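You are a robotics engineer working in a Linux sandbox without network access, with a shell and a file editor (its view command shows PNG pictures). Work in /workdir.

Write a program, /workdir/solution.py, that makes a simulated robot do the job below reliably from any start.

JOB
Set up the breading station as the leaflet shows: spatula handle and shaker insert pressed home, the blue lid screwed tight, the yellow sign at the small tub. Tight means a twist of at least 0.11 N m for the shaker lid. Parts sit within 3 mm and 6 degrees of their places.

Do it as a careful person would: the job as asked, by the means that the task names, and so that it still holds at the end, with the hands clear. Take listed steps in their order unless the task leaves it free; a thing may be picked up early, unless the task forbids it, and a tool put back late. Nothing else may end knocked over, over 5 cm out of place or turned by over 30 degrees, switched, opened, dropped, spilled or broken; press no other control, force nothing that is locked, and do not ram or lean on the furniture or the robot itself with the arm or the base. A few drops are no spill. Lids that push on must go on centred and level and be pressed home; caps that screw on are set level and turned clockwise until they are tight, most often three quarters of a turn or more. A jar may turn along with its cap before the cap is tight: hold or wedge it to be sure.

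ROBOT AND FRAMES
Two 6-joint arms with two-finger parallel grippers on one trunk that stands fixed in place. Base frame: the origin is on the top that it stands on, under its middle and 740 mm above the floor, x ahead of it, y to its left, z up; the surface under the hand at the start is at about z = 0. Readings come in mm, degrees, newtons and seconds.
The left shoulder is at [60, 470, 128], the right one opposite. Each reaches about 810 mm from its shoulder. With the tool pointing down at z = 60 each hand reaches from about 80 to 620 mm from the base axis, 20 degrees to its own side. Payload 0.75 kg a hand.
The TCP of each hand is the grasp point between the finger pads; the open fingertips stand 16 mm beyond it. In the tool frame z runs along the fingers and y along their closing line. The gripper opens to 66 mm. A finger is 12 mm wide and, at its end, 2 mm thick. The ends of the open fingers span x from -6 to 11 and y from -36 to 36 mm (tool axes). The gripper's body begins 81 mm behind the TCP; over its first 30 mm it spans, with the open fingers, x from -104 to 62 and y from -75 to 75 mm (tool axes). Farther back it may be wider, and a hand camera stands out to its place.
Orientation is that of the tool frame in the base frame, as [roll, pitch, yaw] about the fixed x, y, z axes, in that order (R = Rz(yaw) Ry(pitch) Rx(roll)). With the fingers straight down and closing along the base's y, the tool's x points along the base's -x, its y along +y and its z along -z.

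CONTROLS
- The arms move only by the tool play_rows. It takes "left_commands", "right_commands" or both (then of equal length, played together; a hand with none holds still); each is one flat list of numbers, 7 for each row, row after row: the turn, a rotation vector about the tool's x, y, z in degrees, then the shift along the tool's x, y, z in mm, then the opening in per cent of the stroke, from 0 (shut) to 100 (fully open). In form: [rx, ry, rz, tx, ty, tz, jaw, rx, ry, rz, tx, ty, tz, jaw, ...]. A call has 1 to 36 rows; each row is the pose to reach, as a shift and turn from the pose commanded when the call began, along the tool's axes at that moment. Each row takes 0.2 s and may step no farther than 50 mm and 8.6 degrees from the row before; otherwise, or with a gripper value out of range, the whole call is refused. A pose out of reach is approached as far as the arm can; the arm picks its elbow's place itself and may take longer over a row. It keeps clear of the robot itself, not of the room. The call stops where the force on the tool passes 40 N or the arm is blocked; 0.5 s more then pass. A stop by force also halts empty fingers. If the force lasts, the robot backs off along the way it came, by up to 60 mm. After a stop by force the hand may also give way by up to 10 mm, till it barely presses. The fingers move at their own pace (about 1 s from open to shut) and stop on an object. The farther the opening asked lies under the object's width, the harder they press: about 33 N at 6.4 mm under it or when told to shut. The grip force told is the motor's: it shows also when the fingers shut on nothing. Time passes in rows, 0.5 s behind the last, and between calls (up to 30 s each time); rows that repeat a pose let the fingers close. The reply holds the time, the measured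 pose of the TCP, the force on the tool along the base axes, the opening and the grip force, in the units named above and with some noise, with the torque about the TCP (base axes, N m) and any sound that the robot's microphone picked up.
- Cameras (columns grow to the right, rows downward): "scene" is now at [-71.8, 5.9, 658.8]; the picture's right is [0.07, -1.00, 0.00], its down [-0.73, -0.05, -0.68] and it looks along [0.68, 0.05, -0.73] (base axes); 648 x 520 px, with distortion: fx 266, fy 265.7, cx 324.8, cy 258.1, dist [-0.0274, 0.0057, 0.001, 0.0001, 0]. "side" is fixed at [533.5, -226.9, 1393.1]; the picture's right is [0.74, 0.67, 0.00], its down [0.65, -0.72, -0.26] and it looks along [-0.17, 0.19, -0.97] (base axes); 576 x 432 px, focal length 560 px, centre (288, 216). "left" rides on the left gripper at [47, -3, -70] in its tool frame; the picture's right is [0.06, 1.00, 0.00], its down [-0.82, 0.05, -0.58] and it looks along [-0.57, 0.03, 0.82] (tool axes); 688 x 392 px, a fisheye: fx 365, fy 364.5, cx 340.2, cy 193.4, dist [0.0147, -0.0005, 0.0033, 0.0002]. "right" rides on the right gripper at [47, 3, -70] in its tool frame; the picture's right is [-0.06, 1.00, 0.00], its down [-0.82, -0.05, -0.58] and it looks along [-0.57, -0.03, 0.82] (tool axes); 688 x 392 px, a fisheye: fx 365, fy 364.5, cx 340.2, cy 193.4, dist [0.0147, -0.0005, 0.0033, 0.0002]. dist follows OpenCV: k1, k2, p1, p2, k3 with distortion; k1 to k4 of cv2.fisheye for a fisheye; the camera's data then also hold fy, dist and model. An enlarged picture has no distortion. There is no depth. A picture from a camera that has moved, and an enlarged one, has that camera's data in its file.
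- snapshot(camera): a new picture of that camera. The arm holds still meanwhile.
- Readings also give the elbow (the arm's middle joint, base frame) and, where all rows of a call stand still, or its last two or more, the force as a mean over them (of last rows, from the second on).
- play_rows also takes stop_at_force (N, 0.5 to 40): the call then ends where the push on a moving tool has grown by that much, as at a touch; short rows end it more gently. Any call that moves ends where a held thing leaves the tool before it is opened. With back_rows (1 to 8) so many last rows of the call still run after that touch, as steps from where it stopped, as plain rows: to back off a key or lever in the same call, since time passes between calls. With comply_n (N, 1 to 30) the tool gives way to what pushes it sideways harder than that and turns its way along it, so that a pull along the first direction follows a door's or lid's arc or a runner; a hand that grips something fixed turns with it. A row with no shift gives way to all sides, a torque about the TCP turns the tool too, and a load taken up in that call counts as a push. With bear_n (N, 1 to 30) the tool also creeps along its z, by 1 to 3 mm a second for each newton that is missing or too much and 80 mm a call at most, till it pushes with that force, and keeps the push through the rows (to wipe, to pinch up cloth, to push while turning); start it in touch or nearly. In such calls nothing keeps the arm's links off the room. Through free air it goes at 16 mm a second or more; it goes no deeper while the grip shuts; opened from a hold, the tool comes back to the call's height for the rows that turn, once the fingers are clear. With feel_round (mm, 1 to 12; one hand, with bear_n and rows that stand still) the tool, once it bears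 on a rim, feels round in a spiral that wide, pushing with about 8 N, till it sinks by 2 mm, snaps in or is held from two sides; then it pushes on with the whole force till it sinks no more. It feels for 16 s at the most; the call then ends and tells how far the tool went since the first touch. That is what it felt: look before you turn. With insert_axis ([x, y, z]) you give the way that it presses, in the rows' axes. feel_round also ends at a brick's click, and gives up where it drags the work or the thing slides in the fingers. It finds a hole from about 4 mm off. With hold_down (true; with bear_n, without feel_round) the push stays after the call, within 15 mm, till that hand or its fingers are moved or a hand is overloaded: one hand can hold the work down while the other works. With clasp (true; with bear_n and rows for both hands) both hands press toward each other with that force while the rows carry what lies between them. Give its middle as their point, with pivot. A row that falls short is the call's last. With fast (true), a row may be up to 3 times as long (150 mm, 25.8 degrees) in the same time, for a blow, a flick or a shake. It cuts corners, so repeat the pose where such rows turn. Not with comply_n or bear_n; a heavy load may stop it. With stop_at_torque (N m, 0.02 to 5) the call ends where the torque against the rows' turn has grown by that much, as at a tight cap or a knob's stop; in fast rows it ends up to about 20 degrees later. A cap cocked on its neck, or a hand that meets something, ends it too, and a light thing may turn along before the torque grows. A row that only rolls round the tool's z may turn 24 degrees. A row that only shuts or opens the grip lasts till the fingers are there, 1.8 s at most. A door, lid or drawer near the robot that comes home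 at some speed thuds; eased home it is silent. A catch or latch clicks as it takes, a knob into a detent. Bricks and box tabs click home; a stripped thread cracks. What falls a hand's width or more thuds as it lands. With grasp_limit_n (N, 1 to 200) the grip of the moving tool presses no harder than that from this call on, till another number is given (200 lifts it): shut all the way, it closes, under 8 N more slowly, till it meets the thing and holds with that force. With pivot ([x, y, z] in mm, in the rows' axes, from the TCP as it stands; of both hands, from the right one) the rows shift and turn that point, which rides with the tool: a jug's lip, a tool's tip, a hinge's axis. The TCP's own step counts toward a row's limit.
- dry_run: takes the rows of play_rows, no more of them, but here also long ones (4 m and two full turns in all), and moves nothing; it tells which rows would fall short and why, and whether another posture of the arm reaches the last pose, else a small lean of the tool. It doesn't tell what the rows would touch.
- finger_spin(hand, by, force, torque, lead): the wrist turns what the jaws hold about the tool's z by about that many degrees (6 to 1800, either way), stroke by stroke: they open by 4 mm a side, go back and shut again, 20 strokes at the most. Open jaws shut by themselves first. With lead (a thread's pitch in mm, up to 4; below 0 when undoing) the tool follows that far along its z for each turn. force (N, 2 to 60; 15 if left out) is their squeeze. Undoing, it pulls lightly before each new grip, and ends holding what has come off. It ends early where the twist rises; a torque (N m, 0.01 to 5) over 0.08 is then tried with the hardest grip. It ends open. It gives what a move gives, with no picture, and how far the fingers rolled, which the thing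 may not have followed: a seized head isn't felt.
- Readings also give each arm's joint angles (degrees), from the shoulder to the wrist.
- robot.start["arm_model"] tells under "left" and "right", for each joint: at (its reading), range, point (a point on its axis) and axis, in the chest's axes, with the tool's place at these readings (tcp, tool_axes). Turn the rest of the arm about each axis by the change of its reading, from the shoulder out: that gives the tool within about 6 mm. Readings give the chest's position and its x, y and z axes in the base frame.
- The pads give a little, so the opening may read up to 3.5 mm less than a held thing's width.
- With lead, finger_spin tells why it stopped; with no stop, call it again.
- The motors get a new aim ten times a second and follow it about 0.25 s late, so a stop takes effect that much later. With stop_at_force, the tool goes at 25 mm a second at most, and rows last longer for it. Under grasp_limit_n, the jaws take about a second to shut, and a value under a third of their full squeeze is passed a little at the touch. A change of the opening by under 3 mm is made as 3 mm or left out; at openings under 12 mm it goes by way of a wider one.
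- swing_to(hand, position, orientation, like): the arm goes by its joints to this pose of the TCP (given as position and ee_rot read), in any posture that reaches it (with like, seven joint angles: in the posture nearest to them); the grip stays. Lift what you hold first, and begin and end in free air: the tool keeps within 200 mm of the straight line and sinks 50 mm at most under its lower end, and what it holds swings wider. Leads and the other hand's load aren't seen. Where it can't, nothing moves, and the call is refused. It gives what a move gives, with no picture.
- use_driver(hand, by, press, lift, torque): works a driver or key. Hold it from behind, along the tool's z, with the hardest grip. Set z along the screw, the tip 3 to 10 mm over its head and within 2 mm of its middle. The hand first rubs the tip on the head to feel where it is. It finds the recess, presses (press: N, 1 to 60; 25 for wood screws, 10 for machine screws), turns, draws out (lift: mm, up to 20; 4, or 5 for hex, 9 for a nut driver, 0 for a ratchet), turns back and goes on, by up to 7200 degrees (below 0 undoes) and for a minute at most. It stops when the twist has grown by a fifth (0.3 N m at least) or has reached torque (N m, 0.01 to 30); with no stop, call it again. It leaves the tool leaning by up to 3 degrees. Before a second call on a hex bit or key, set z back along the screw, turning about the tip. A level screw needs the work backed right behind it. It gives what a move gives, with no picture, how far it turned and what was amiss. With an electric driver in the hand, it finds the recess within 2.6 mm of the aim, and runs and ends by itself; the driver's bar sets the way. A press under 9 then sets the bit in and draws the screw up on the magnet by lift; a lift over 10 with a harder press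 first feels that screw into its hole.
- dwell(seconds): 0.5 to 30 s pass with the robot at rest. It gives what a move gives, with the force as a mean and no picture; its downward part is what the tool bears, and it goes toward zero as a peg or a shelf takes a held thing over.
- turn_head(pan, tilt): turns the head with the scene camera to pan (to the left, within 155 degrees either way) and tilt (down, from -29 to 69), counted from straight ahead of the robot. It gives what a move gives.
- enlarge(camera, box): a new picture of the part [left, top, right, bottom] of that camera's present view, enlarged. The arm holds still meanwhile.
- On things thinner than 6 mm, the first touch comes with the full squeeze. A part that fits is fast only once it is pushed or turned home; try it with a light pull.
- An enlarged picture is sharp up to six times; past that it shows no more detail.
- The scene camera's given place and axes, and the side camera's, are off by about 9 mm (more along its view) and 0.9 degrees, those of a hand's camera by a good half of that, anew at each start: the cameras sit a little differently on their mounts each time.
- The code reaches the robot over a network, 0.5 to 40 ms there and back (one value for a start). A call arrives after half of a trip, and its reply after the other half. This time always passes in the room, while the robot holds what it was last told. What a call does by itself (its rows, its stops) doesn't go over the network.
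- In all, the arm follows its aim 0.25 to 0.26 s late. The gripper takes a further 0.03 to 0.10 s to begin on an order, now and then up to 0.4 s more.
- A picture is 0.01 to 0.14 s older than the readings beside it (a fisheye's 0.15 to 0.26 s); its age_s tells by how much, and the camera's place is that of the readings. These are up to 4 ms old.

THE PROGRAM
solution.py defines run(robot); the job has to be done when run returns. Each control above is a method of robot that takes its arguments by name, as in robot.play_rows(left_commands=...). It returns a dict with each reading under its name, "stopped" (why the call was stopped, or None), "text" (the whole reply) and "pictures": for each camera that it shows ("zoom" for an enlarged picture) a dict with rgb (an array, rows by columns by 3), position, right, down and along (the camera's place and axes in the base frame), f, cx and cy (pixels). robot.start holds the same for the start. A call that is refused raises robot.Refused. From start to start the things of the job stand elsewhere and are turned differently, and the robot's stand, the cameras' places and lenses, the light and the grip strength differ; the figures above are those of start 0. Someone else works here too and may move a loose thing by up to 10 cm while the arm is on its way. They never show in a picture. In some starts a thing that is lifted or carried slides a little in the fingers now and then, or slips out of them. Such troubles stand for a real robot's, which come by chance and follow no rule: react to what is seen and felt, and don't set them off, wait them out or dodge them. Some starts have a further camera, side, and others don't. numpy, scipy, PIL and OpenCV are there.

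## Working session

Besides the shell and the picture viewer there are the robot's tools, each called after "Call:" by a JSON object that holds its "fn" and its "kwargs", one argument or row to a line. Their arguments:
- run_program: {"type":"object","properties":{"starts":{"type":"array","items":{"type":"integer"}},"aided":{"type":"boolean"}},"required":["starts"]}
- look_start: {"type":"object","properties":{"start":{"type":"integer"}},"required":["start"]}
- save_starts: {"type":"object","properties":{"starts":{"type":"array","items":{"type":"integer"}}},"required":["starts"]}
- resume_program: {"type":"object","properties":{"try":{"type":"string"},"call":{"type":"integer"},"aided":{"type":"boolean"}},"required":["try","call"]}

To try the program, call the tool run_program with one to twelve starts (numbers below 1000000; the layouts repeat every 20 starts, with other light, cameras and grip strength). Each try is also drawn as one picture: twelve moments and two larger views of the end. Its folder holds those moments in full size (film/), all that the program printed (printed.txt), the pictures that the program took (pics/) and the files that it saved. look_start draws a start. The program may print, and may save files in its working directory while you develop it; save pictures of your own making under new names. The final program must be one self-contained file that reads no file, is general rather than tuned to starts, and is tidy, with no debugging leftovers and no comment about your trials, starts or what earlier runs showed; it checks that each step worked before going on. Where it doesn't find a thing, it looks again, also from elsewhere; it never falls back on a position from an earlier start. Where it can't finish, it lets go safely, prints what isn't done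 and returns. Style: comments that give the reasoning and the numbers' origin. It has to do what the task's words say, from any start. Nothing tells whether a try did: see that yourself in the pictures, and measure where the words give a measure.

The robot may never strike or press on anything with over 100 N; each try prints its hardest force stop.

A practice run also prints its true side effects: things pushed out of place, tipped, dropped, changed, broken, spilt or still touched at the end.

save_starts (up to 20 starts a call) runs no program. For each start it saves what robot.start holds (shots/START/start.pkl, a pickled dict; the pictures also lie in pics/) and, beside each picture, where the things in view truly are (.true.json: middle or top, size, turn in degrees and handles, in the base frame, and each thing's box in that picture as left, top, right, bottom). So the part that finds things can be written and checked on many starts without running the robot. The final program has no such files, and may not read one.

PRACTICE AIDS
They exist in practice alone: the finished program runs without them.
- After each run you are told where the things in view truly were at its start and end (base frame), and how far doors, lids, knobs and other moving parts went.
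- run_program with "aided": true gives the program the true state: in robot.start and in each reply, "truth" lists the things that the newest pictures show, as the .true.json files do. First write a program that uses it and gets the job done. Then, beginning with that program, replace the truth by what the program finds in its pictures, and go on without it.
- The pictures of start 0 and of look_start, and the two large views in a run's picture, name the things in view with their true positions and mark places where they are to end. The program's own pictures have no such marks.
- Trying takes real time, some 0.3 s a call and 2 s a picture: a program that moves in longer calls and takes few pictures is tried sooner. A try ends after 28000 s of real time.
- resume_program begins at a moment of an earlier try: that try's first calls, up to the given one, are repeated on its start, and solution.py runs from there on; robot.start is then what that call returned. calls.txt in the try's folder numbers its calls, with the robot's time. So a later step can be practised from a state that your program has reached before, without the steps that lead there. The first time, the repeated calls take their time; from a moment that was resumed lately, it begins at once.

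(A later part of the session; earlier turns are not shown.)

```bash
cd /workdir && cat src/h_plan.py src/i_scout.py
```

```text
# ---------------------------------------------------------------------------------------------
# Planning: which hand takes a thing how, and by which way an arm gets somewhere.
# ---------------------------------------------------------------------------------------------

class Grasp:
    """The tool in a thing's axes. The fingers close along closing and reach depth past point; lean turns them
    about the closing line, away from straight down."""

    def __init__(self, point, closing, width, depth, lean, cost=0.0):
        closing = unit(closing)
        along = turn(closing * lean) @ unit(closing * closing[2] - Z)
        axes = np.c_[np.cross(closing, along), closing, along]
        self.pad = np.array([3.0, 0, TIP - depth])  # the fingers' ends lie 3 mm toward the camera
        self.pose = pose(point - axes @ self.pad, axes)
        self.width, self.cost, self.kind, self.spin = width, cost + (lean / 70) ** 2, self, 0
        self.opening, self.release = min(width + 22, STROKE), width + 8

    def spun(self, angle):
        out = copy.copy(self)
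        out.pose, out.spin = pose(rotation=Z * angle) @ self.pose, angle
        return out

    def as_held(self, local):
        """The grasp as it has turned out, with the thing at this pose in the tool's axes."""
        out = copy.copy(self)
        out.pose, out.cost, out.kind, out.spin = inverse(local), 0.0, out, 0
        return out


def leans(most, step):
    return np.arange(-most, most + 1, step)


def wall_grasps(side, height):
    outward = [0, 1, -4.5 / (height - 6)]
    return [Grasp([along, side / 2 - 2.7, height - 11], np.multiply(outward, way), 2.7, 10, lean, abs(along) / 15)
            for along in (0, -15, 15) for way in (1, -1) for lean in leans(45, 15)]


def sign_grasps():
    return ([Grasp([0, 0, 30], X, 50, 8, lean, 0.5) for lean in leans(50, 10)]
            + [Grasp([along, 0, 36], Y, 5, depth, lean, (12 - depth) / 5 + abs(along) / 30)
               for along in (0, -16, 16) for depth in (4, 12) for lean in leans(48, 12)])


GRASPS = {
    "spatula head": [Grasp([along, 0, 63], Y, 10.9, 8, lean, abs(along) / 40) for along in (0, -15, 15) for lean in leans(60, 10)]
    + [Grasp([0, 0, 62], X, 47.6, 8, lean, 1.0) for lean in leans(60, 15)],
    "spatula handle": [Grasp([0, 0, height], Y, 6, 10, lean, height / 100) for height in (55, 70, 90, 120, 155) for lean in leans(90, 15)],
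    "shaker": [Grasp([0, 0, 50], Y, 49.5, 12, lean) for lean in leans(60, 10)],
    "insert": [Grasp([0, 0, 7], Y, 39, 3, lean, abs(lean) / 20) for lean in leans(36, 6)],
    "lid": [Grasp([0, 0, 15], Y, 49.2, 8, lean, abs(lean) / 30) for lean in leans(36, 6)],
    "sifter": [Grasp([0, 0, 48], Y, 22.4, 8, lean, abs(lean) / 30) for lean in leans(40, 10)],
    "small tub": wall_grasps(105, 44), "large tub": wall_grasps(130, 50),
    "yellow sign": sign_grasps(), "orange sign": sign_grasps(),
}
GRASPS = {name: [grasp for grasp in grasps if least_gap(apply(grasp.pose, BODY), THINGS[name].blocks) > 6]
          for name, grasps in GRASPS.items()}
# The table, and the trunk with the room that the robot keeps round it.
FIXED = np.array([block(2000, 3000, -50, 0, x=500), block(130, 130, 0, 750)])
BACK = pose((0, 0, -45))  # from here the open fingers go in along their length, and to here they draw back


def cheapest(options, surcharge):
    """The option (bound, ...) with the least bound plus surcharge, which is slow to tell and never below 0."""
    best = np.inf, None
    for option in sorted(options, key=lambda option: option[0]):
        if option[0] >= best[0]:
            break
        cost = option[0] + surcharge(option)
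        if cost < best[0]:
            best = cost, option
    return best


def tightness(room):
    return np.inf if room < 1 else 0.3 * max(0.0, 7 - room)


class Planner:
    def __init__(self, cell):
        self.cell, self.belief = cell, cell.belief

    def obstacles(self, but=(), arm=None):
        """Blocks of all that stands about, and of the given arm with its load."""
        loose = [name for name in self.belief.things() if name not in but and not any(
            self.belief.rides_on(name, other.name) for other in self.cell.arms.values() if other is not arm)]
        return np.concatenate([FIXED, self.belief.blocks(loose)] + (list(arm.blocks(arm.joints, arm.opening)) if arm else []))

    def room(self, arm, joints, opening, obstacles, load=None):
        """The least gap to the obstacles; body and links, less well known than the fingers, count as 6 mm thicker."""
        fingers, body = arm.blocks(joints, opening)
        if load is not None:
            fingers = np.r_[fingers, apply(arm.tool_at(joints), load)]
        return min(least_gap(fingers, obstacles), least_gap(body, obstacles, 46) - 6)

    def stances(self, name, place, rise, obstacles, holds, picking):
        """All ways to hold a thing at a pose and rise above it, as (strain, arm, grasp, tightness)."""
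        out = []
        for (arm, base), angle in itertools.product(holds, range(0, 360, THINGS[name].period or 15)):
            grasp = base.spun(angle)
            tool = place @ grasp.pose
            if tool[2, 2] > 0.2 or not arm.within(tool, 600):
                continue
            postures = [arm.joints_for(t) for t in (tool, tool @ BACK, shifted(tool, Z * rise))]
            strain = max(arm.strain(joints) for joints in postures)
            if strain < np.inf:
                opening = grasp.opening if picking else grasp.release
                tight = functools.cache(functools.partial(self.tightness_of, arm, postures, opening, obstacles))
                out.append((strain + grasp.cost / 2, arm, grasp, tight))
        return out

    def tightness_of(self, arm, postures, opening, obstacles):
        return tightness(min(self.room(arm, joints, opening, obstacles) for joints in postures))

    def transfer(self, name, seat, rises, holder):
        """How to bring a thing to its seat from where it stands or is held: (arm, grasp), the second hand's (arm, grasp,
        meeting place) or None, and the angle by which the thing will sit turned in its seat, as its symmetry allows."""
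        obstacles = self.obstacles(but=[name])
        holds = list(itertools.product(self.cell.arms.values(), GRASPS[name]))
        if holder:
            held = holder.grasp.as_held(self.belief.frames[name].local)
            picks, holds = [(0.0, holder, held, lambda: 0.0)], [(holder, held)] + [hold for hold in holds if hold[0] is not holder]
        else:
            picks = self.stances(name, self.belief.pose(name), rises[0], obstacles, holds, True)
        places = self.stances(name, seat, rises[1], obstacles, holds, False)
        turned = 0.0 if THINGS[name].period == 0 else np.inf if name in SIGNS else 4.0
        direct = [(a[0] + b[0] + (turned if a[2].spin != b[2].spin else 0), a, b)
                  for a in picks for b in places if a[1] is b[1] and a[2].kind is b[2].kind]
        cost, option = cheapest(direct, lambda option: option[1][3]() + option[2][3]())
        plan = option and (option[1][1:3], None, option[2][2].spin - option[1][2].spin)
        note(f"   plan {name}: {len(picks)} picks {len(places)} places, direct {cost:.1f}")  #DBG
        extra = 3.0  # a second grasp is a second chance of a mishap
        if cost > extra + 1:
            picks, places = ([s for s in sorted(stances, key=lambda s: s[0])[:150] if s[3]() < np.inf] for stances in (picks, places))
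            pairs = [(extra + a[0] + b[0] + a[3]() + b[3](), a, b) for a in picks for b in places if a[1] is not b[1]]
            meetings = {}

            def surcharge(option):
                price, meetings[option[1][2], option[2][2]] = self.meeting(name, *option[1][1:3], *option[2][1:3], obstacles)
                return price

            other, option = cheapest([pair for pair in pairs if pair[0] < cost], surcharge)
            note(f"   plan {name}: handover {other:.1f} after {len(meetings)}")  #DBG
            if other < cost:
                first, second = option[1:]
                plan = first[1:3], (*second[1:3], meetings[first[2], second[2]]), 0
        if plan is None:
            raise Trouble(f"no hand can bring the {name} to its place")
        return plan

    def reach_for(self, name, grasps):
        """The arm and the grasp, of those given, that get at a thing most easily where it is."""
        holds = list(itertools.product(self.cell.arms.values(), grasps))
        stances = self.stances(name, self.belief.pose(name), 30, self.obstacles(but=[name]), holds, False)
        option = cheapest(stances, lambda stance: stance[3]())[1]
        if option is None:
            raise Trouble(f"no hand gets at the {name}")
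        return option[1:3]

    def meeting(self, name, giver, held, taker, grasp, obstacles):
        """Cost and pose of the thing for handing it from one grasp to another, low over the table's middle."""
        def hand(which, place):
            return apply(place, np.r_[finger_blocks(round(which.opening)), BODY])

        apart = least_gap(hand(held, held.pose), hand(grasp, grasp.pose))
        if apart < 4:
            return np.inf, None
        apart = min(apart, least_gap(hand(held, held.pose @ BACK), hand(grasp, grasp.pose)),
                    least_gap(hand(held, held.pose), hand(grasp, grasp.pose @ BACK)))
        options = []
        for x, y, z, yaw in itertools.product((310, 370), (-70, 0, 70), (70, 120), range(0, 360, 30)):
            place = flat_pose(x, y, z, yaw)
            tools = [(giver, place @ held.pose), (taker, place @ grasp.pose)]
            if all(arm.within(tool, 570) for arm, tool in tools):
                postures = [arm.joints_for(tool) for arm, tool in tools]
                options.append((giver.strain(postures[0]) + taker.strain(postures[1]) + (z - 70) / 200, place, postures))

        def surcharge(option):
            _, place, (mine, yours) = option
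            load = apply(inverse(held.pose), THINGS[name].blocks)
            room = min(self.room(giver, mine, held.opening, obstacles, load), self.room(taker, yours, grasp.opening, obstacles),
                       least_gap(giver.blocks(mine, held.opening)[1], taker.blocks(yours, grasp.opening)[1]))
            return 0.0 if room > 18 else np.inf

        cost, option = cheapest(options, surcharge)
        return cost + tightness(apart - 3), option and option[1]

    def route(self, arm, goal):
        """Joint stations by which an arm gets to the goal's joint angles with 15 mm of room, or failing that with 8.
        Near its ends the way needs no more room than they have."""
        start, obstacles = arm.joints, self.obstacles(arm=self.cell.other(arm))
        opening = max(arm.opening, arm.jaw)
        load = arm.load and apply(self.belief.frames[arm.load].local, THINGS[arm.load].blocks)
        ends = [(arm.tool_at(joints), self.room(arm, joints, opening, obstacles, load)) for joints in (start, goal)]

        def clear(stations, margin, grace):
            path = arm.spaced(stations, 20.0, 5.0)
            for k in sorted(range(len(path)), key=lambda k: -((k + 1) & -(k + 1))):  # coarse to fine
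                tool = arm.tool_at(path[k])
                need = min(room - 1 + 0.2 * max(np.linalg.norm(tool[:3, 3] - end[:3, 3]) - grace, 0) for end, room in ends)
                if self.room(arm, path[k], opening, obstacles, load) < min(margin, need):
                    return False
            return True

        # A way may leave each end upward or backward along the fingers, and may pass a point off the straight line.
        exits = [[[]] + [[arm.joints_for(tool)] for way in (30, 70, 140) for tool in (shifted(end, Z * way), end @ pose(Z * -way))]
                 for end, _ in ends]
        exits = [[way for way in ways if all(arm.strain(joints) < np.inf for joints in way)] for ways in exits]
        ways, random = [a + b for a, b in itertools.product(*exits)], np.random.default_rng(0)
        for _ in range(300):
            spread = random.uniform(0.2, 1) * np.array([25, 20, 20, 15, 15, 15])
            middle = start + (goal - start) * random.uniform(0.2, 0.8) + [0, -12, 0, 0, 0, 0] + random.normal(size=6) * spread
            if arm.strain(middle) < np.inf:
                first, last = (options[random.integers(len(options))] for options in exits)
                ways.append(first + [middle] + last)
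        ways = sorted(([start] + way + [goal] for way in ways),
                      key=lambda way: np.linalg.norm(np.diff(way, axis=0) * [8, 8, 6, 3, 3, 2], axis=1).sum())
        for (margin, grace), stations in itertools.product(((15, 10), (8, 70)), ways):
            if clear(stations, margin, grace):
                note(f"      route {arm.name} via {len(stations) - 2} margin {margin}; ends {ends[0][1]:.0f} {ends[1][1]:.0f}")  #DBG
                return stations[1:]
        raise Trouble(f"no free way for the {arm.name} hand")

    def aimed(self, arm, target, yaw, dip, distance):
        """The tool's pose that points its camera, which looks 35 degrees aside from the fingers, at a target."""
        tool = tool_down((0, 0, 0), yaw, 55 - dip)
        camera = tool @ self.belief.frames[arm.camera].local
        return shifted(tool, target - camera[:3, 2] * distance - camera[:3, 3])

    def outlook(self, arm, points):
        """Joint angles from which an arm's camera sees some points, from low down and across the head's line of sight."""
        target, head = points.mean(0), self.belief.pose("scene camera")
        obstacles = self.obstacles(arm=self.cell.other(arm))
        faces, options = self.cell.screens(arm.name, arm), []
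        for yaw, dip, distance in itertools.product(range(0, 360, 20), (15, 30, 45), (240, 320, 400)):
            tool = self.aimed(arm, target, yaw, dip, distance)
            camera, joints = tool @ self.belief.frames[arm.camera].local, arm.joints_for(tool)
            parallel = (camera[:3, 2] @ unit(target - head[:3, 3])) ** 2
            cost = arm.strain(joints) / 3 + 2 * parallel + dip / 60 + distance / 500 + np.abs(joints - arm.joints).max() / 200
            options.append((cost, joints, camera))

        def surcharge(option):
            _, joints, camera = option
            if self.room(arm, joints, STROKE, obstacles) < 35:
                return np.inf
            own = faces_of(np.concatenate(arm.blocks(joints, STROKE)))
            return sum(4 * hidden(apply(inverse(eye), points), apply(inverse(eye), screens)).mean()
                       for eye, screens in ((camera, faces), (head, own)))

        option = cheapest(options, surcharge)[1]
        return option and option[1]

    def overview(self, spot):
        """An empty hand, and joint angles from which its camera looks steeply down on a spot of the table; or two Nones."""
        options = []
        for arm, yaw, dip in itertools.product(self.cell.arms.values(), range(0, 360, 20), (45, 60, 75)):
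            joints = arm.joints_for(self.aimed(arm, spot, yaw, dip, 360))
            options.append((np.inf if arm.load else arm.strain(joints) + (75 - dip) / 20, arm, joints))
        obstacles = self.obstacles()
        option = cheapest(options, lambda option: 0.0 if self.room(option[1], option[2], STROKE, obstacles) > 35 else np.inf)[1]
        return option[1:] if option else (None, None)


# ---------------------------------------------------------------------------------------------
# Moving about, and getting to know the place.
# ---------------------------------------------------------------------------------------------

CARGO = {"utensil tray": ["sifter", "shaker", "lid", "insert", "spatula head", "spatula handle"],
         "tub tray": ["large tub", "small tub", "yellow sign", "orange sign"]}
TOPPLES = (*IN_STANDS, "shaker")  # these may be found lying on a side
HEAD_POSES = [(5, 58), (20, 50), (-12, 50)]  # pan and tilt; the first has the whole work in the picture's middle


class Mover:
    def __init__(self, robot):
        self.cell = Cell(robot)
        self.belief, self.planner, self.arms = self.cell.belief, Planner(self.cell), self.cell.arms

    def travel(self, arm, joints):
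        stopped = arm.follow(self.planner.route(arm, joints), 30.0 if arm.load else 45.0)
        if stopped:
            raise Trouble(f"the {arm.name} arm was stopped on its way: {stopped}")

    @staticmethod
    def slide(arm, goal, step=15.0, **options):
        stopped = arm.follow(arm.line(goal), step, **options)
        if stopped:
            raise Trouble(f"the {arm.name} hand was stopped: {stopped}")

    @staticmethod
    def resting(arm):
        """Beside its shoulder an arm hides nothing and is in nobody's way."""
        side = np.sign(arm.model.shoulder[1])
        return arm.joints_for(tool_down(arm.model.shoulder + [110, 130 * side, 150], 40 * side))

    def rest(self, arm):
        if np.abs(arm.joints - self.resting(arm)).max() > 10:
            self.travel(arm, self.resting(arm))

    @staticmethod
    def fingers(arm):
        return apply(arm.tool, block(40, arm.opening + 50, -45, TIP + 10))


class Scout(Mover):
    def clear_view(self):
        """Nothing is known yet, so the hands draw in and up, well over the tallest part (174 mm), before they swing aside."""
        for arm in self.arms.values():
            out = (arm.tool[:3, 3] - arm.model.shoulder) * [1, 1, 0]
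            high = arm.model.shoulder * [1, 1, 0] + unit(out) * min(np.linalg.norm(out), 400) + 280 * Z
            arm.jaw = STROKE
            arm.follow([arm.joints_for(pose(high, arm.tool[:3, :3])), self.resting(arm)], 45.0)

    def turn_head(self, pan, tilt):
        self.cell.call("turn_head", pan=pan, tilt=tilt)
        return self.cell.picture("scene")

    def find_furniture(self):
        """Finds board, leaflet and trays with what is on them; what is missing is sought again with the head turned."""
        cell, known = self.cell, self.belief.frames
        for head in HEAD_POSES:
            self.turn_head(*head)
            for name in ("board", "leaflet"):
                if name not in known:
                    picture = cell.picture("scene")
                    found = cell.seek(picture, name, WORK_MIDDLE, 450)
                    if found:
                        cell.enter(picture, name, found[1])
                        cell.look("scene", [name], cell.corners(name, 10))
            for _ in STANDS:
                self.find_tray([name for name in STANDS if name not in known])
            if all(name in known for name in FURNITURE):
                if head != HEAD_POSES[0]:
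                    self.turn_head(*HEAD_POSES[0])
                return
        raise Trouble("not to be seen: " + ", ".join(name for name in FURNITURE if name not in known))

    def find_tray(self, trays):
        cell = self.cell
        rough = trays and cell.seek(cell.picture("scene"), trays[0], WORK_MIDDLE, 650)
        if not rough:
            return
        picture = cell.picture("scene", apply(rough[1], block(260, 350, 0, 60)))
        # From afar the trays look alike, and so do their ends; the stands and what stands in them tell.
        options = []
        for tray, flip in itertools.product(trays, (0, 180)):
            quality, place = cell.try_at(picture, tray, rough[1] @ pose(rotation=Z * flip), 5, 2)
            filled = np.mean([self.stand_for(picture, name, tray, place)[0] for name in CARGO[tray] if name in IN_STANDS])
            note(f"      {tray} {flip}: {quality:.2f} {filled:.2f}")  #DBG
            options.append((quality + filled / 2, tray, place))
        _, tray, place = max(options, key=lambda option: option[0])
        cell.enter(picture, tray, place)
        for name in CARGO[tray]:
            if name in IN_STANDS:
                stand = self.stand_for(picture, name, tray, self.belief.pose(tray))[1]
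                self.belief.put(name, Frame(tray, stand), scatter_of(1.2, 1.2, 0.6, 1.5, 1.5, 2))
                if cell.observe(picture, name) is not False:
                    continue
                self.belief.forget(name)
            found = cell.seek(picture, name, self.belief.pose(tray)[:3, 3], 190, tries=3)
            if found:
                cell.enter(picture, name, self.facing(name, found[1], self.belief.pose(tray)))

    def stand_for(self, picture, name, tray, place):
        """Of a tray's stands that fit a thing, the one that shows its colour best: (how well, the thing's pose on the tray)."""
        fitting = [pose((x, y, TRAY_FLOOR)) for x, y, width, _, _, wall in STANDS[tray]
                   if abs(width - 2 * wall - 2 * THINGS[name].high[0]) < 5]
        return max(((self.cell.colour_at(picture, name, place @ stand), stand) for stand in fitting), key=lambda option: option[0])

    @staticmethod
    def facing(name, place, like):
        """Of the poses that look the same, the one that is turned most like another."""
        off = yaw_of(inverse(like) @ place)
        return place @ pose(rotation=Z * (wrap(off, THINGS[name].period or 1e-6) - off))

    def calibrate(self, arm):
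        """Three views of known things in different postures tell the arm's errors to a few millimetres."""
        side, board = np.sign(arm.model.shoulder[1]), self.belief.pose("board")[:3, 3]
        tray = min(STANDS, key=lambda name: np.linalg.norm(self.belief.pose(name)[:3, 3] - arm.model.shoulder))
        for target, yaw, dip, distance, marks in ((board, -70, 42, 460, ["board"]), (board, -105, 35, 470, ["board"]),
                                                  (self.belief.pose(tray)[:3, 3], -25, 65, 360, [tray, *CARGO[tray][:2]])):
            self.travel(arm, arm.joints_for(self.planner.aimed(arm, target, yaw * side, dip, distance)))
            self.cell.look(arm.name, [arm.name, *marks])
            self.cell.look("scene", [arm.name], self.fingers(arm))
            note_state(self)  #DBG

    def track(self, support):
        """Board and trays are light and slide when a part rubs on them. Returns the picture that shows one, or None.
        One that has slid along an edge still fits by half, so the match has to be a good one."""
        for slack in (8, 35):
            self.belief.loosen(support, scatter_of(slack, slack, 0, 0, 0, slack / 3.5))
            before = self.belief.pose(support)  #DBG
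            picture = self.cell.picture("scene", self.cell.corners(support, 2 * slack))
            if self.cell.observe(picture, support, 0.6 if slack < 20 else 0.5):
                note(f"   tracked {support} {difference(before, self.belief.pose(support))[[0, 1, 5]].round(1)}")  #DBG
                return picture
        return None

    def survey(self):
        """Someone else may have moved something: looks over the trays, and finds again what is not in its place."""
        for tray in STANDS:
            names = [name for name in CARGO[tray] if name in self.belief.frames and self.belief.frames[name].parent == tray]
            picture = self.track(tray) if names else None
            for name in names if picture else ():
                self.belief.loosen(name, scatter_of(1, 1, 0, 0, 0, 1))
                if self.cell.observe(picture, name) is False:
                    self.cell.doubtful.add(name)
        for name in itertools.chain(*CARGO.values()):
            if name in self.cell.doubtful or name not in self.belief.frames:
                self.find(name)

    def find(self, name):
        """Seeks a thing with the head's camera and then with a hand's, near its last place first. True if it is found."""
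        cell, belief = self.cell, self.belief
        last = belief.pose(name if name in belief.frames else next(tray for tray in CARGO if name in CARGO[tray]))
        note(f"   FIND {name}")  #DBG
        for arm in self.arms.values():
            self.rest(arm)
        for support in SUPPORTS:
            self.track(support)
        if name in belief.frames:
            belief.loosen(name, scatter_of(3, 3, 0.5, 1, 1, 3))
            if cell.observe(cell.picture("scene", cell.corners(name, 40)), name, 0.55):
                cell.doubtful.discard(name)
                return True
        # Circles of 170 mm on this grid cover all that the arms reach.
        spots = [last[:3, 3] * [1, 1, 0]] + [np.array([x, y, 0.0]) for x in (220, 450) for y in range(-460, 461, 230)]
        spots.sort(key=lambda spot: np.linalg.norm(spot - last[:3, 3]))
        rests = [np.eye(4)] + [pose(rotation=X * 90)] * (name in TOPPLES)
        cell.doubtful.add(name)
        for by_hand, spot in [(False, spots[0]), (True, spots[0])] + list(itertools.product((False, True), spots[1:])):
            if by_hand:
                arm, joints = self.planner.overview(spot)
                if arm is None:
                    continue
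                self.rest(cell.other(arm))
                self.travel(arm, joints)
                picture = cell.picture(arm.name)
            else:
                for arm in self.arms.values():
                    self.rest(arm)
                picture = cell.picture("scene", spot + block(340, 340, 0, 40))
            found = cell.seek(picture, name, spot, 170, rests, tries=6)
            # Far from its last place a chance match is likelier than the thing.
            if found and found[0] > (0.5 if spot is spots[0] else 0.6):
                cell.enter(picture, name, self.facing(name, found[1], last))
                cell.doubtful.discard(name)
                return True
        return False
```

```bash
cd /workdir && cat dev/hooks.py dev/build.sh dev/lg.sh dev/sub.py dev/rd.py dev/replay.py; cat exp/e3.py; ls runs | tail -30; df -h /workdir | tail -1
```

```text
# ---- development hooks (not in the final program)
import os as _os, time as _time, pickle as _pickle
class Dev:
    log = None; t0 = _time.process_time(); pending = None; count = 0; truth = {}; now = 0.0; save = True; keep = []
def note(text):
    if Dev.log is None: Dev.log = open('log.txt', 'w', buffering=1)
    Dev.log.write(f"{Dev.now:6.1f} {_time.process_time() - Dev.t0:5.1f} {text}\n")
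def flush_picture():
    if Dev.pending is not None and Dev.save:
        name, im = Dev.pending
        _os.makedirs('over', exist_ok=True); cv2.imwrite(f'over/{name}.jpg', im[..., ::-1], [cv2.IMWRITE_JPEG_QUALITY, 88])
    Dev.pending = None
def note_picture(cell, camera, picture):
    flush_picture(); Dev.count += 1
    if Dev.save: _os.makedirs('raw', exist_ok=True); cv2.imwrite(f'raw/{Dev.count:03d}_{camera}.jpg', picture.rgb[..., ::-1], [cv2.IMWRITE_JPEG_QUALITY, 96])
    Dev.pending = (f"{Dev.count:03d}_{camera}", np.ascontiguousarray(cv2.LUT(picture.rgb, (255 * (np.arange(256) / 255.) ** 0.7).astype(np.uint8))))
    note(f"   picture {Dev.count} {camera} f {picture.focal[0]:.0f}")
def note_match(cell, picture, name, found, place):
    if found is None or not found.count: note(f"      {name}: not in view"); return
    w = cell.belief.pose('view')[:3, :3]
    note(f"      {name}: q {found.quality:.2f} n {found.count} sur {found.surprise:.0f} step {(w @ found.step[:3]).round(1)} {(w @ found.step[3:]).round(1)}")
    px = found.outline.lay(moved(place, found.step))[0]
    for p, o, wt in zip(px, found.offsets, found.weight):
        colour = ((0, 255, 0) if abs(o) < 1 and wt > 0 else (255, 0, 255)) if found.quality >= GOOD_MATCH else (255, 0, 0)
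        cv2.circle(Dev.pending[1], tuple(np.rint(p * 4).astype(int)), 3, colour, -1, cv2.LINE_AA, 2)
TRUE={'breading board':'board','small breading tub':'small tub','mayo sign':'yellow sign','large breading tub':'large tub','crumbs sign':'orange sign','crumb sifter':'sifter','spatula head':'spatula head','herb shaker':'shaker','spatula handle':'spatula handle','shaker insert':'insert','shaker lid':'lid','utensil tray':'utensil tray','tub tray':'tub tray','breading station leaflet':'leaflet'}
class Logged:
    def __init__(s, robot):
        s.r = robot; s.start = robot.start; s.Refused = robot.Refused; s.calls = 0; s.file = open('calls.pkl', 'wb'); s.keep('start', {}, robot.start)
    def keep(s, name, k, r):
        Dev.now = r.get('time', Dev.now)
        for t in r.get('truth', []): Dev.truth[TRUE.get(t['name'])] = dict(t, when=Dev.now)
        _pickle.dump((name, k, {**r, 'pictures': {c: {a: b for a, b in d.items() if a != 'rgb'} for c, d in r.get('pictures', {}).items()}}), s.file); s.file.flush()
    def __getattr__(s, name):
        f = getattr(s.r, name)
        def g(**k):
            s.calls += 1
            r = f(**k); s.keep(name, k, r)
            if name not in ('snapshot', 'enlarge', 'dwell'):
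                h = k.get('hand') or ('left' if 'left_commands' in k else 'right')
                usual = ('left_', 'right_', 'chest', 'head pan', 'time', 'truth')
                extra = [l for l in r['text'].split('\n') if l and not l.startswith(usual) and 'joints allow' not in l]
                note(f"         #{s.calls} {name} {h[0]} {len(k.get(h + '_commands', [])) // 7} { {a: (np.round(b, 2).tolist()) for a, b in k.items() if 'commands' not in a and a != 'hand'} or ''} F{r[h + '_force']} T{r[h + '_wrist_torque']} w{r[h + '_grip_width']} {r['stopped'] or ''} {' | '.join(extra)[:400]}")
            return r
        return g
def note_state(job, name=None, arm=None):
    b = job.belief; o = []
    for a in job.arms.values():
        if arm in (None, a): o.append(f"{a.name} sd {np.sqrt(np.diag(b.scatter(a.name, 'board'))).round(1)} zeros {a.linkage.zeros.round(1)}")
    if name:
        base = SEATS[name].base if arm is None or arm.load == name or b.frames[name].parent == SEATS[name].base else arm.name
        o = [f"{name} vs {base} sd {np.sqrt(np.diag(b.scatter(name, base))).round(2)}"]
        if arm is not None and arm.load == name: o.append(f"slid {difference(inverse(arm.grasp.pose) , b.frames[name].local).round(1)}")
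        t, tb = Dev.truth.get(name), Dev.truth.get('board')
        if t and tb:
            B = flat_pose(*tb['centre'][:2], 0, tb['yaw']) @ inverse(b.pose('board')); P = B @ b.pose(name)
            o.append(f"truth-est {(np.array(t['centre']) - apply(P, THINGS[name].middle)).round(1)} yaw {wrap(t['yaw'] - yaw_of(P), THINGS[name].period or 1e-3):.0f} tilt {t['tilt']}/{tilt_of(P):.0f} age {Dev.now - t['when']:.0f}")
    note('      STATE ' + '; '.join(o))
def _plain(x):
    return {k: v for k, v in vars(x).items() if isinstance(v, (np.ndarray, float, int, str, list, tuple, bool, type(None), np.floating, set)) or k == 'seated'}
def checkpoint(job, label, **extra):
    b = job.belief
    state = dict(frames={n: (f.parent, f.local) for n, f in b.frames.items() if isinstance(f, Frame)}, slots=b.slots, cov=b.covariance, extra=extra, count=Dev.count, truth=Dev.truth,
                 lenses={n: vars(l) for n, l in job.cell.lenses.items()}, job=_plain(job), doubtful=job.cell.doubtful,
                 arms={n: (_plain(a), _plain(a.linkage), _plain(a.linkage.true), _plain(a.model), _plain(a.grasp) if getattr(a, 'grasp', None) else None) for n, a in job.arms.items()})
    calls = job.cell.robot.calls
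    _pickle.dump(state, open(f"cp_{label.replace(' ', '_')}.pkl", 'wb'))
    note(f"=== CHECKPOINT {label} call {calls}")
def restore(robot, path):
    state = _pickle.load(open(path, 'rb'))
    first = _pickle.load(open('/workdir/shots/0/start.pkl', 'rb'))
    now = robot.start; robot.start = first; job = Job(robot); robot.start = now; b = job.belief
    b.slots, b.covariance = state['slots'], state['cov']
    for n, (p, l) in state['frames'].items(): b.frames[n] = Frame(p, l)
    for n, v in state['lenses'].items(): vars(job.cell.lenses[n]).update(v)
    vars(job).update(state['job']); job.cell.doubtful = state['doubtful']
    for n, (a, l, t, m, g) in state['arms'].items():
        arm = job.arms[n]; vars(arm).update(a); vars(arm.linkage).update(l); vars(arm.linkage.true).update(t); vars(arm.model).update(m)
        if g: arm.grasp = copy.copy(GRASPS['lid'][0]); vars(arm.grasp).update(g)
    Dev.count, Dev.truth = state['count'], state['truth']
    return job, state['extra']
_run = run
def run(robot):
    import traceback
    try:
        experiment(Logged(robot))
    except Exception:
        note(traceback.format_exc()); print(traceback.format_exc()[-600:])
    flush_picture(); print('cpu', round(_time.process_time() - Dev.t0), 'pictures', Dev.count)
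def experiment(robot):
    _run(robot)
#!/bin/bash
# build.sh [experiment.py] -> development solution.py ; build.sh final -> clean one
cd /workdir
if [ "$1" = final ]; then cat src/*.py | grep -v '#DBG$' > solution.py
else (echo 'import os as _o; _o.environ["OMP_NUM_THREADS"]=_o.environ["OPENBLAS_NUM_THREADS"]="1"'; cat src/*.py dev/hooks.py $1; echo 'cv2.setNumThreads(1)') > solution.py; fi
python3 -c "import ast;ast.parse(open('solution.py').read())" && wc -l solution.py
#!/bin/bash
# lg.sh run [from-regex] [to-regex] : compact log
f=/workdir/runs/$1/log.txt
awk -v a="${2:-.}" -v b="${3:-NEVERMATCH}" '$0~a{p=1} p{print} p&&$0~b&&n++>=0{exit}' $f | sed -E 's/^ *([0-9]+)\.[0-9] +[0-9.]+ +/\1 /; s/  +/ /g; s/\[ /[/g; s/ \]/]/g; s/ \| stopped in row.*//; s/stopped in row [0-9]+ \((left|right) hand\)//; s/; the commanded pose is now the measured one//; s/the (left|right) tool went since the first touch/went/; s/.insert_axis.: \[[^]]*\],? ?//; s/play_rows //' | cut -c1-${W:-230}
def sub(f,a,b,n=1):
    f='/workdir/'+f; s=open(f).read(); assert a in s,(f,a); open(f,'w').write(s.replace(a,b,n))
def cut(f,a,b,new):
    f='/workdir/'+f; s=open(f).read(); i=s.index(a); j=s.index(b,i) if b else len(s); open(f,'w').write(s[:i]+new+s[j:])
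exec(open('/workdir/dev/lib.py').read())
L=calls(f'/workdir/runs/{sys.argv[1]}/calls.pkl'); h=sys.argv[2]
for i in range(int(sys.argv[3]),int(sys.argv[4])+1):
    n,k,r=L[i]
    if n in('snapshot','enlarge'): continue
    c=k.get(h+'_commands',[])
    print(i,n[:5],{a:b for a,b in k.items() if 'comm' not in a and a!='insert_axis'} if n!='dwell' else '',len(c)//7,r[h+'_position'],r[h+'_ee_rot'],'F',r[h+'_force'],'T',r[h+'_wrist_torque'],r[h+'_grip_width'])
# replays the pictures of a run offline: R=Run(name); job=R.job(); R.goto(job,k) makes picture k the next one
exec(open('/workdir/dev/lib.py').read()); exec(open('/workdir/dev/hooks.py').read()); os.makedirs('/tmp/w',exist_ok=True); os.chdir('/tmp/w')
LOG=[]; VERBOSE=[False]
def note(t):
    LOG.append(t)
    if VERBOSE[0]: print(t)
def checkpoint(*a,**k): pass
class Run:
    Refused=Exception
    def __init__(s,name):
        s.dir='/workdir/runs/'+name; s.log=calls(s.dir+'/calls.pkl'); s.pics=[]; last=s.log[0][2]; s.calls=0
        s.start=dict(s.log[0][2]); s.start['pictures']={c:dict(d,rgb=np.zeros((520,648,3) if c=='scene' else (392,688,3),np.uint8)) for c,d in s.start['pictures'].items()}
        files=sorted(glob.glob(s.dir+'/raw/*.jpg')); truth={}
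        for i,(n,k,r) in enumerate(s.log[1:]):
            for t in r.get('truth',[]): truth={**truth,TRUE.get(t['name']):t}
            if n in('snapshot','enlarge'):
                if len(s.pics)<len(files): s.pics.append((k['camera'],list(r['pictures'].values())[0],last,files[len(s.pics)],truth,i+1))
            else: last=r
        s.first=int(files[0].split('/')[-1][:3]); s.next=0
    def data(s,k):
        cam,d,last,f,truth,_=s.pics[k]; return dict(d,rgb=np.ascontiguousarray(cv2.imread(f)[...,::-1]))
    def snapshot(s,camera,box=None):
        assert s.pics[s.next][0]==camera,(s.next,camera,s.pics[s.next][0])
        d=s.data(s.next); Dev.truth=s.pics[s.next][4]; s.next+=1; return {'pictures':{camera:d,'zoom':d}}
    enlarge=snapshot
    def dwell(s,**k): return s.pics[min(s.next,len(s.pics)-1)][2]
    turn_head=dwell
    def job(s,cp=None):
        if cp: job=restore(s,f'{s.dir}/cp_{cp}.pkl')[0]; s.next=Dev.count-s.first+1
        else: job=Job(s); s.next=0
        return job
    def view(s,job,number):
        "picture by its logged number, with the arms as they were"
        s.next=number-s.first; cam,d=s.pics[s.next][:2]; job.cell.at_rest=False
        old=job.cell.box; job.cell.box=lambda *a:[0]*4
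        job.cell.check_loads=lambda:None
        p=job.cell.picture(cam,None if d.get('model') else [0]); job.cell.box=old; return p
def follow(self,*a,**k): self.cell.at_rest=False
Arm.follow=follow; Mover.travel=lambda s,arm,j:follow(arm)
def experiment(robot):
    job, ex = restore(robot, '/workdir/runs/012_start9/cp_lined_up_spatula_head.pkl')
    arm = job.arms['right']; name = arm.load; spin = ex['spin']; cams = ex['cameras']; seat = SEATS[name]; b = job.belief
    def rep(t): note(f"@ {t}: {job.miss(name, spin).round(1)} F {last()}")
    def last(): return ''
    def look():
        job.track_board(); job.may_have_slid(arm); job.inspect(name, cams, arm)
    def up():
        c = arm.command.copy()
        arm.follow(arm.line(shifted(arm.tool, Z * (seat.depth + 14 - job.height(name)))), 8.0, touching=True)
        note(f"@ cmd error {(arm.command_for(arm.joints, arm.heading) - arm.command).round(2)}")
        arm.resync(); look()
        job.slide(arm, job.tool_for(arm, spin, seat.depth + 4), 8.0)
        arm.settle_at(job.tool_for(arm, spin, seat.depth + 4), 0.9, b.frames[name].local[:3, 3]); rep('hover')
    def guided():
        for k in range(9):
            h = job.height(name)
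            if h < 1: break
            step = min(9, h + 1.5)
            arm.follow(arm.line(job.tool_for(arm, spin, h - step)), 5.0, touching=True); rep('  step')
            if h - job.height(name) < step - 4: rep('  blocked'); break
            arm.resync()
    def comply():
        arm.play([arm.command] * 25, bear_n=6, insert_axis=arm.downward(), comply_n=1.5); rep('  bore')
        arm.bear(1, comply_n=1.5); arm.resync()
    def plain():
        arm.play([arm.command] * 20, bear_n=6, insert_axis=arm.downward()); rep('  bore')
        arm.bear(1, comply_n=1.5); arm.resync()
    def feel():
        r = arm.play([arm.command] * 5, bear_n=12, insert_axis=arm.downward(), feel_round=2)
        if not r['stopped']: arm.bear(1, comply_n=1.5); arm.resync()
    for k in range(3):
        for f in (guided, comply, plain, feel):
            b0, t0 = b.pose('board'), Dev.now
            f(); rep(f.__name__); t = Dev.now - t0; look()
            note(f"@ ===== {f.__name__} {t:.0f}s {job.miss(name, spin).round(1)} board {difference(b0, b.pose('board'))[[0, 1, 5]].round(1)}")
            up()
008_start1
008_start11
008_start12
008_start15
008_start17
008_start18
008_start2
008_start3
008_start4
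008_start7
008_start9
009_start0
009_start17
009_start9
010_start17
011_start17
012_start0
012_start12
012_start17
012_start9
013_start9
014_start9
015_start20
015_start21
015_start23
015_start29
015_start32
015_start33
015_start37
015_start39
/dev/vda        252G  3.6G   78G   5% /
```

```bash
cd /workdir && cat dev/sim.py; cat dev/t12.py; grep -n "CHECKPOINT seated lid" runs/015_start*/log.txt
```

```text
# kinematic dry run of the job over layouts: no vision, no physics
exec(open('/workdir/dev/lib.py').read()); exec(open('/workdir/dev/hooks.py').read()); os.makedirs('/tmp/w',exist_ok=True); os.chdir('/tmp/w')
class Fake:
    def __init__(s,st): s.start=st; s.calls=0
ROWS=[0]; WORST=[]
def follow(self, stations, step=40.0, touching=False, **o):
    ROWS[0]+=len(self.spaced([self.joints]+list(stations),step,min(7.0,step/2)))+3
    bad=[j for j in stations if self.strain(j)==np.inf]
    if bad: WORST.append(f'strain {self.name} {bad[0].round()}')
    self.linkage.reading=stations[-1]-self.linkage.zeros; self.opening=self.jaw if self.jaw or not self.load else self.opening
Arm.follow=follow; Arm.settle_at=lambda *a,**k:None; Arm.ease=lambda s:None
def bear(s,*a,**k): s.cell.sounds='snap'
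Arm.bear=bear
def grip(s,o,**k): s.jaw=s.opening=o
Arm.grip=grip
def close_on(s,arm,name,grasp,goal): arm.jaw=0; arm.opening=grasp.width-1
Job.close_on=close_on
Cell.look=lambda s,c,names,around=None:{n:True for n in names}
Scout.track=lambda s,n:True; Scout.survey=lambda s:None; Cell.call=lambda *a,**k:{}
def checkpoint(*a,**k): pass
def note_state(*a,**k): pass
LOG=[]
def note(t): LOG.append(t)
def show(arm,g,T):
    t=T@g.pose; return f"{arm.name[0]} w{g.width:.0f} z{apply(g.pose,g.pad)[2]:.0f} L{np.degrees(np.arccos(-t[2,2])):.0f}"
def setup(s,seed=0):
    job=Job(Fake(pickle.load(open(f'/workdir/shots/{s%20}/start.pkl','rb')))); b=job.belief
    tr=truth_of(s); tr.setdefault('leaflet',flat_pose(623,-33,0,-90))
    rnd=np.random.default_rng(s+100*seed)
    for n,T in tr.items(): b.put(n,Frame(None,T),np.eye(6)*.01)
    for t,ns in CARGO.items():
        for n in ns: b.hang(n,t)
    for a in job.arms.values(): a.linkage.zeros=rnd.normal(size=6)*[1,1,1,2.3,1.2,2.3]
    b.assume=lambda *a:None
    job.clear_view(); return job
if __name__=='__main__':
  for s in [int(a) for a in sys.argv[1:]]:
    job=setup(s); ROWS[0]=0; t=time.process_time(); LOG.clear(); WORST.clear(); out=[]
    for a in job.arms.values():
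        try: job.calibrate(a); job.rest(a)
        except Trouble as e: out.append(f'CAL {e}')
    for n in SEATS:
        k=len(LOG)
        try: job.do(n)
        except Trouble as e:
            out.append(f'[{n}: {e}]')
            if job.holder(n): job.belief.put(n,Frame(SEATS[n].base,SEATS[n].local),np.eye(6)); job.seated[n]=0
        pl=[l for l in LOG[k:] if 'plan' in l]
        if pl: out.append(n[-6:]+' '+'/'.join(l.split()[-1] if 'direct' in l else l.split()[-3] for l in pl)+'!'*sum('margin 8' in l for l in LOG[k:]))
    print(s,f'{time.process_time()-t:.0f}s rows {ROWS[0]}',' '.join(out),WORST[:3],flush=True)
exec(open('/workdir/dev/replay.py').read())
for s in (39,20,21,23,29,32,33,37):
    R=Run(f'015_start{s}'); job=R.job(); cell=job.cell; Dev.save=False
    p=R.view(job,2); f=cell.seek(p,'board',WORK_MIDDLE,450)
    p=R.view(job,3); t=time.process_time(); q,pl=cell.try_at(p,'board',f[1],4,1.5); t=time.process_time()-t
    cell.enter(p,'board',pl)
    print(s,round(f[0],2),turn_of(f[1]).round(1),'->',round(q,2),turn_of(pl).round(1),pl[:3,3].round(1),f'{t:.1f}s',job.belief.pose('board')[:3,3],Dev.truth['board']['centre'],np.sqrt(np.diag(job.belief.scatter('scene camera',None))))
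runs/015_start20/log.txt:858: 403.1  84.6 === CHECKPOINT seated lid call 279
runs/015_start20/log.txt:861: 403.1  84.6 === CHECKPOINT seated lid call 279
runs/015_start20/log.txt:864: 403.1  84.6 === CHECKPOINT seated lid call 279
runs/015_start23/log.txt:871: 391.1  90.9 === CHECKPOINT seated lid call 286
runs/015_start23/log.txt:874: 391.1  90.9 === CHECKPOINT seated lid call 286
runs/015_start23/log.txt:877: 391.1  90.9 === CHECKPOINT seated lid call 286
runs/015_start29/log.txt:814: 375.9  78.1 === CHECKPOINT seated lid call 265
runs/015_start29/log.txt:817: 375.9  78.1 === CHECKPOINT seated lid call 265
runs/015_start29/log.txt:820: 375.9  78.1 === CHECKPOINT seated lid call 265
runs/015_start33/log.txt:856: 367.8  76.7 === CHECKPOINT seated lid call 276
runs/015_start33/log.txt:859: 367.8  76.7 === CHECKPOINT seated lid call 276
runs/015_start33/log.txt:862: 367.8  76.7 === CHECKPOINT seated lid call 276
runs/015_start37/log.txt:855: 426.6  77.6 === CHECKPOINT seated lid call 281
runs/015_start37/log.txt:858: 426.6  77.6 === CHECKPOINT seated lid call 281
runs/015_start37/log.txt:861: 426.6  77.6 === CHECKPOINT seated lid call 281
runs/015_start39/log.txt:1248: 672.6 142.0 === CHECKPOINT seated lid call 427
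runs/015_start39/log.txt:1251: 672.6 142.0 === CHECKPOINT seated lid call 427
runs/015_start39/log.txt:1254: 672.6 142.0 === CHECKPOINT seated lid call 427
```

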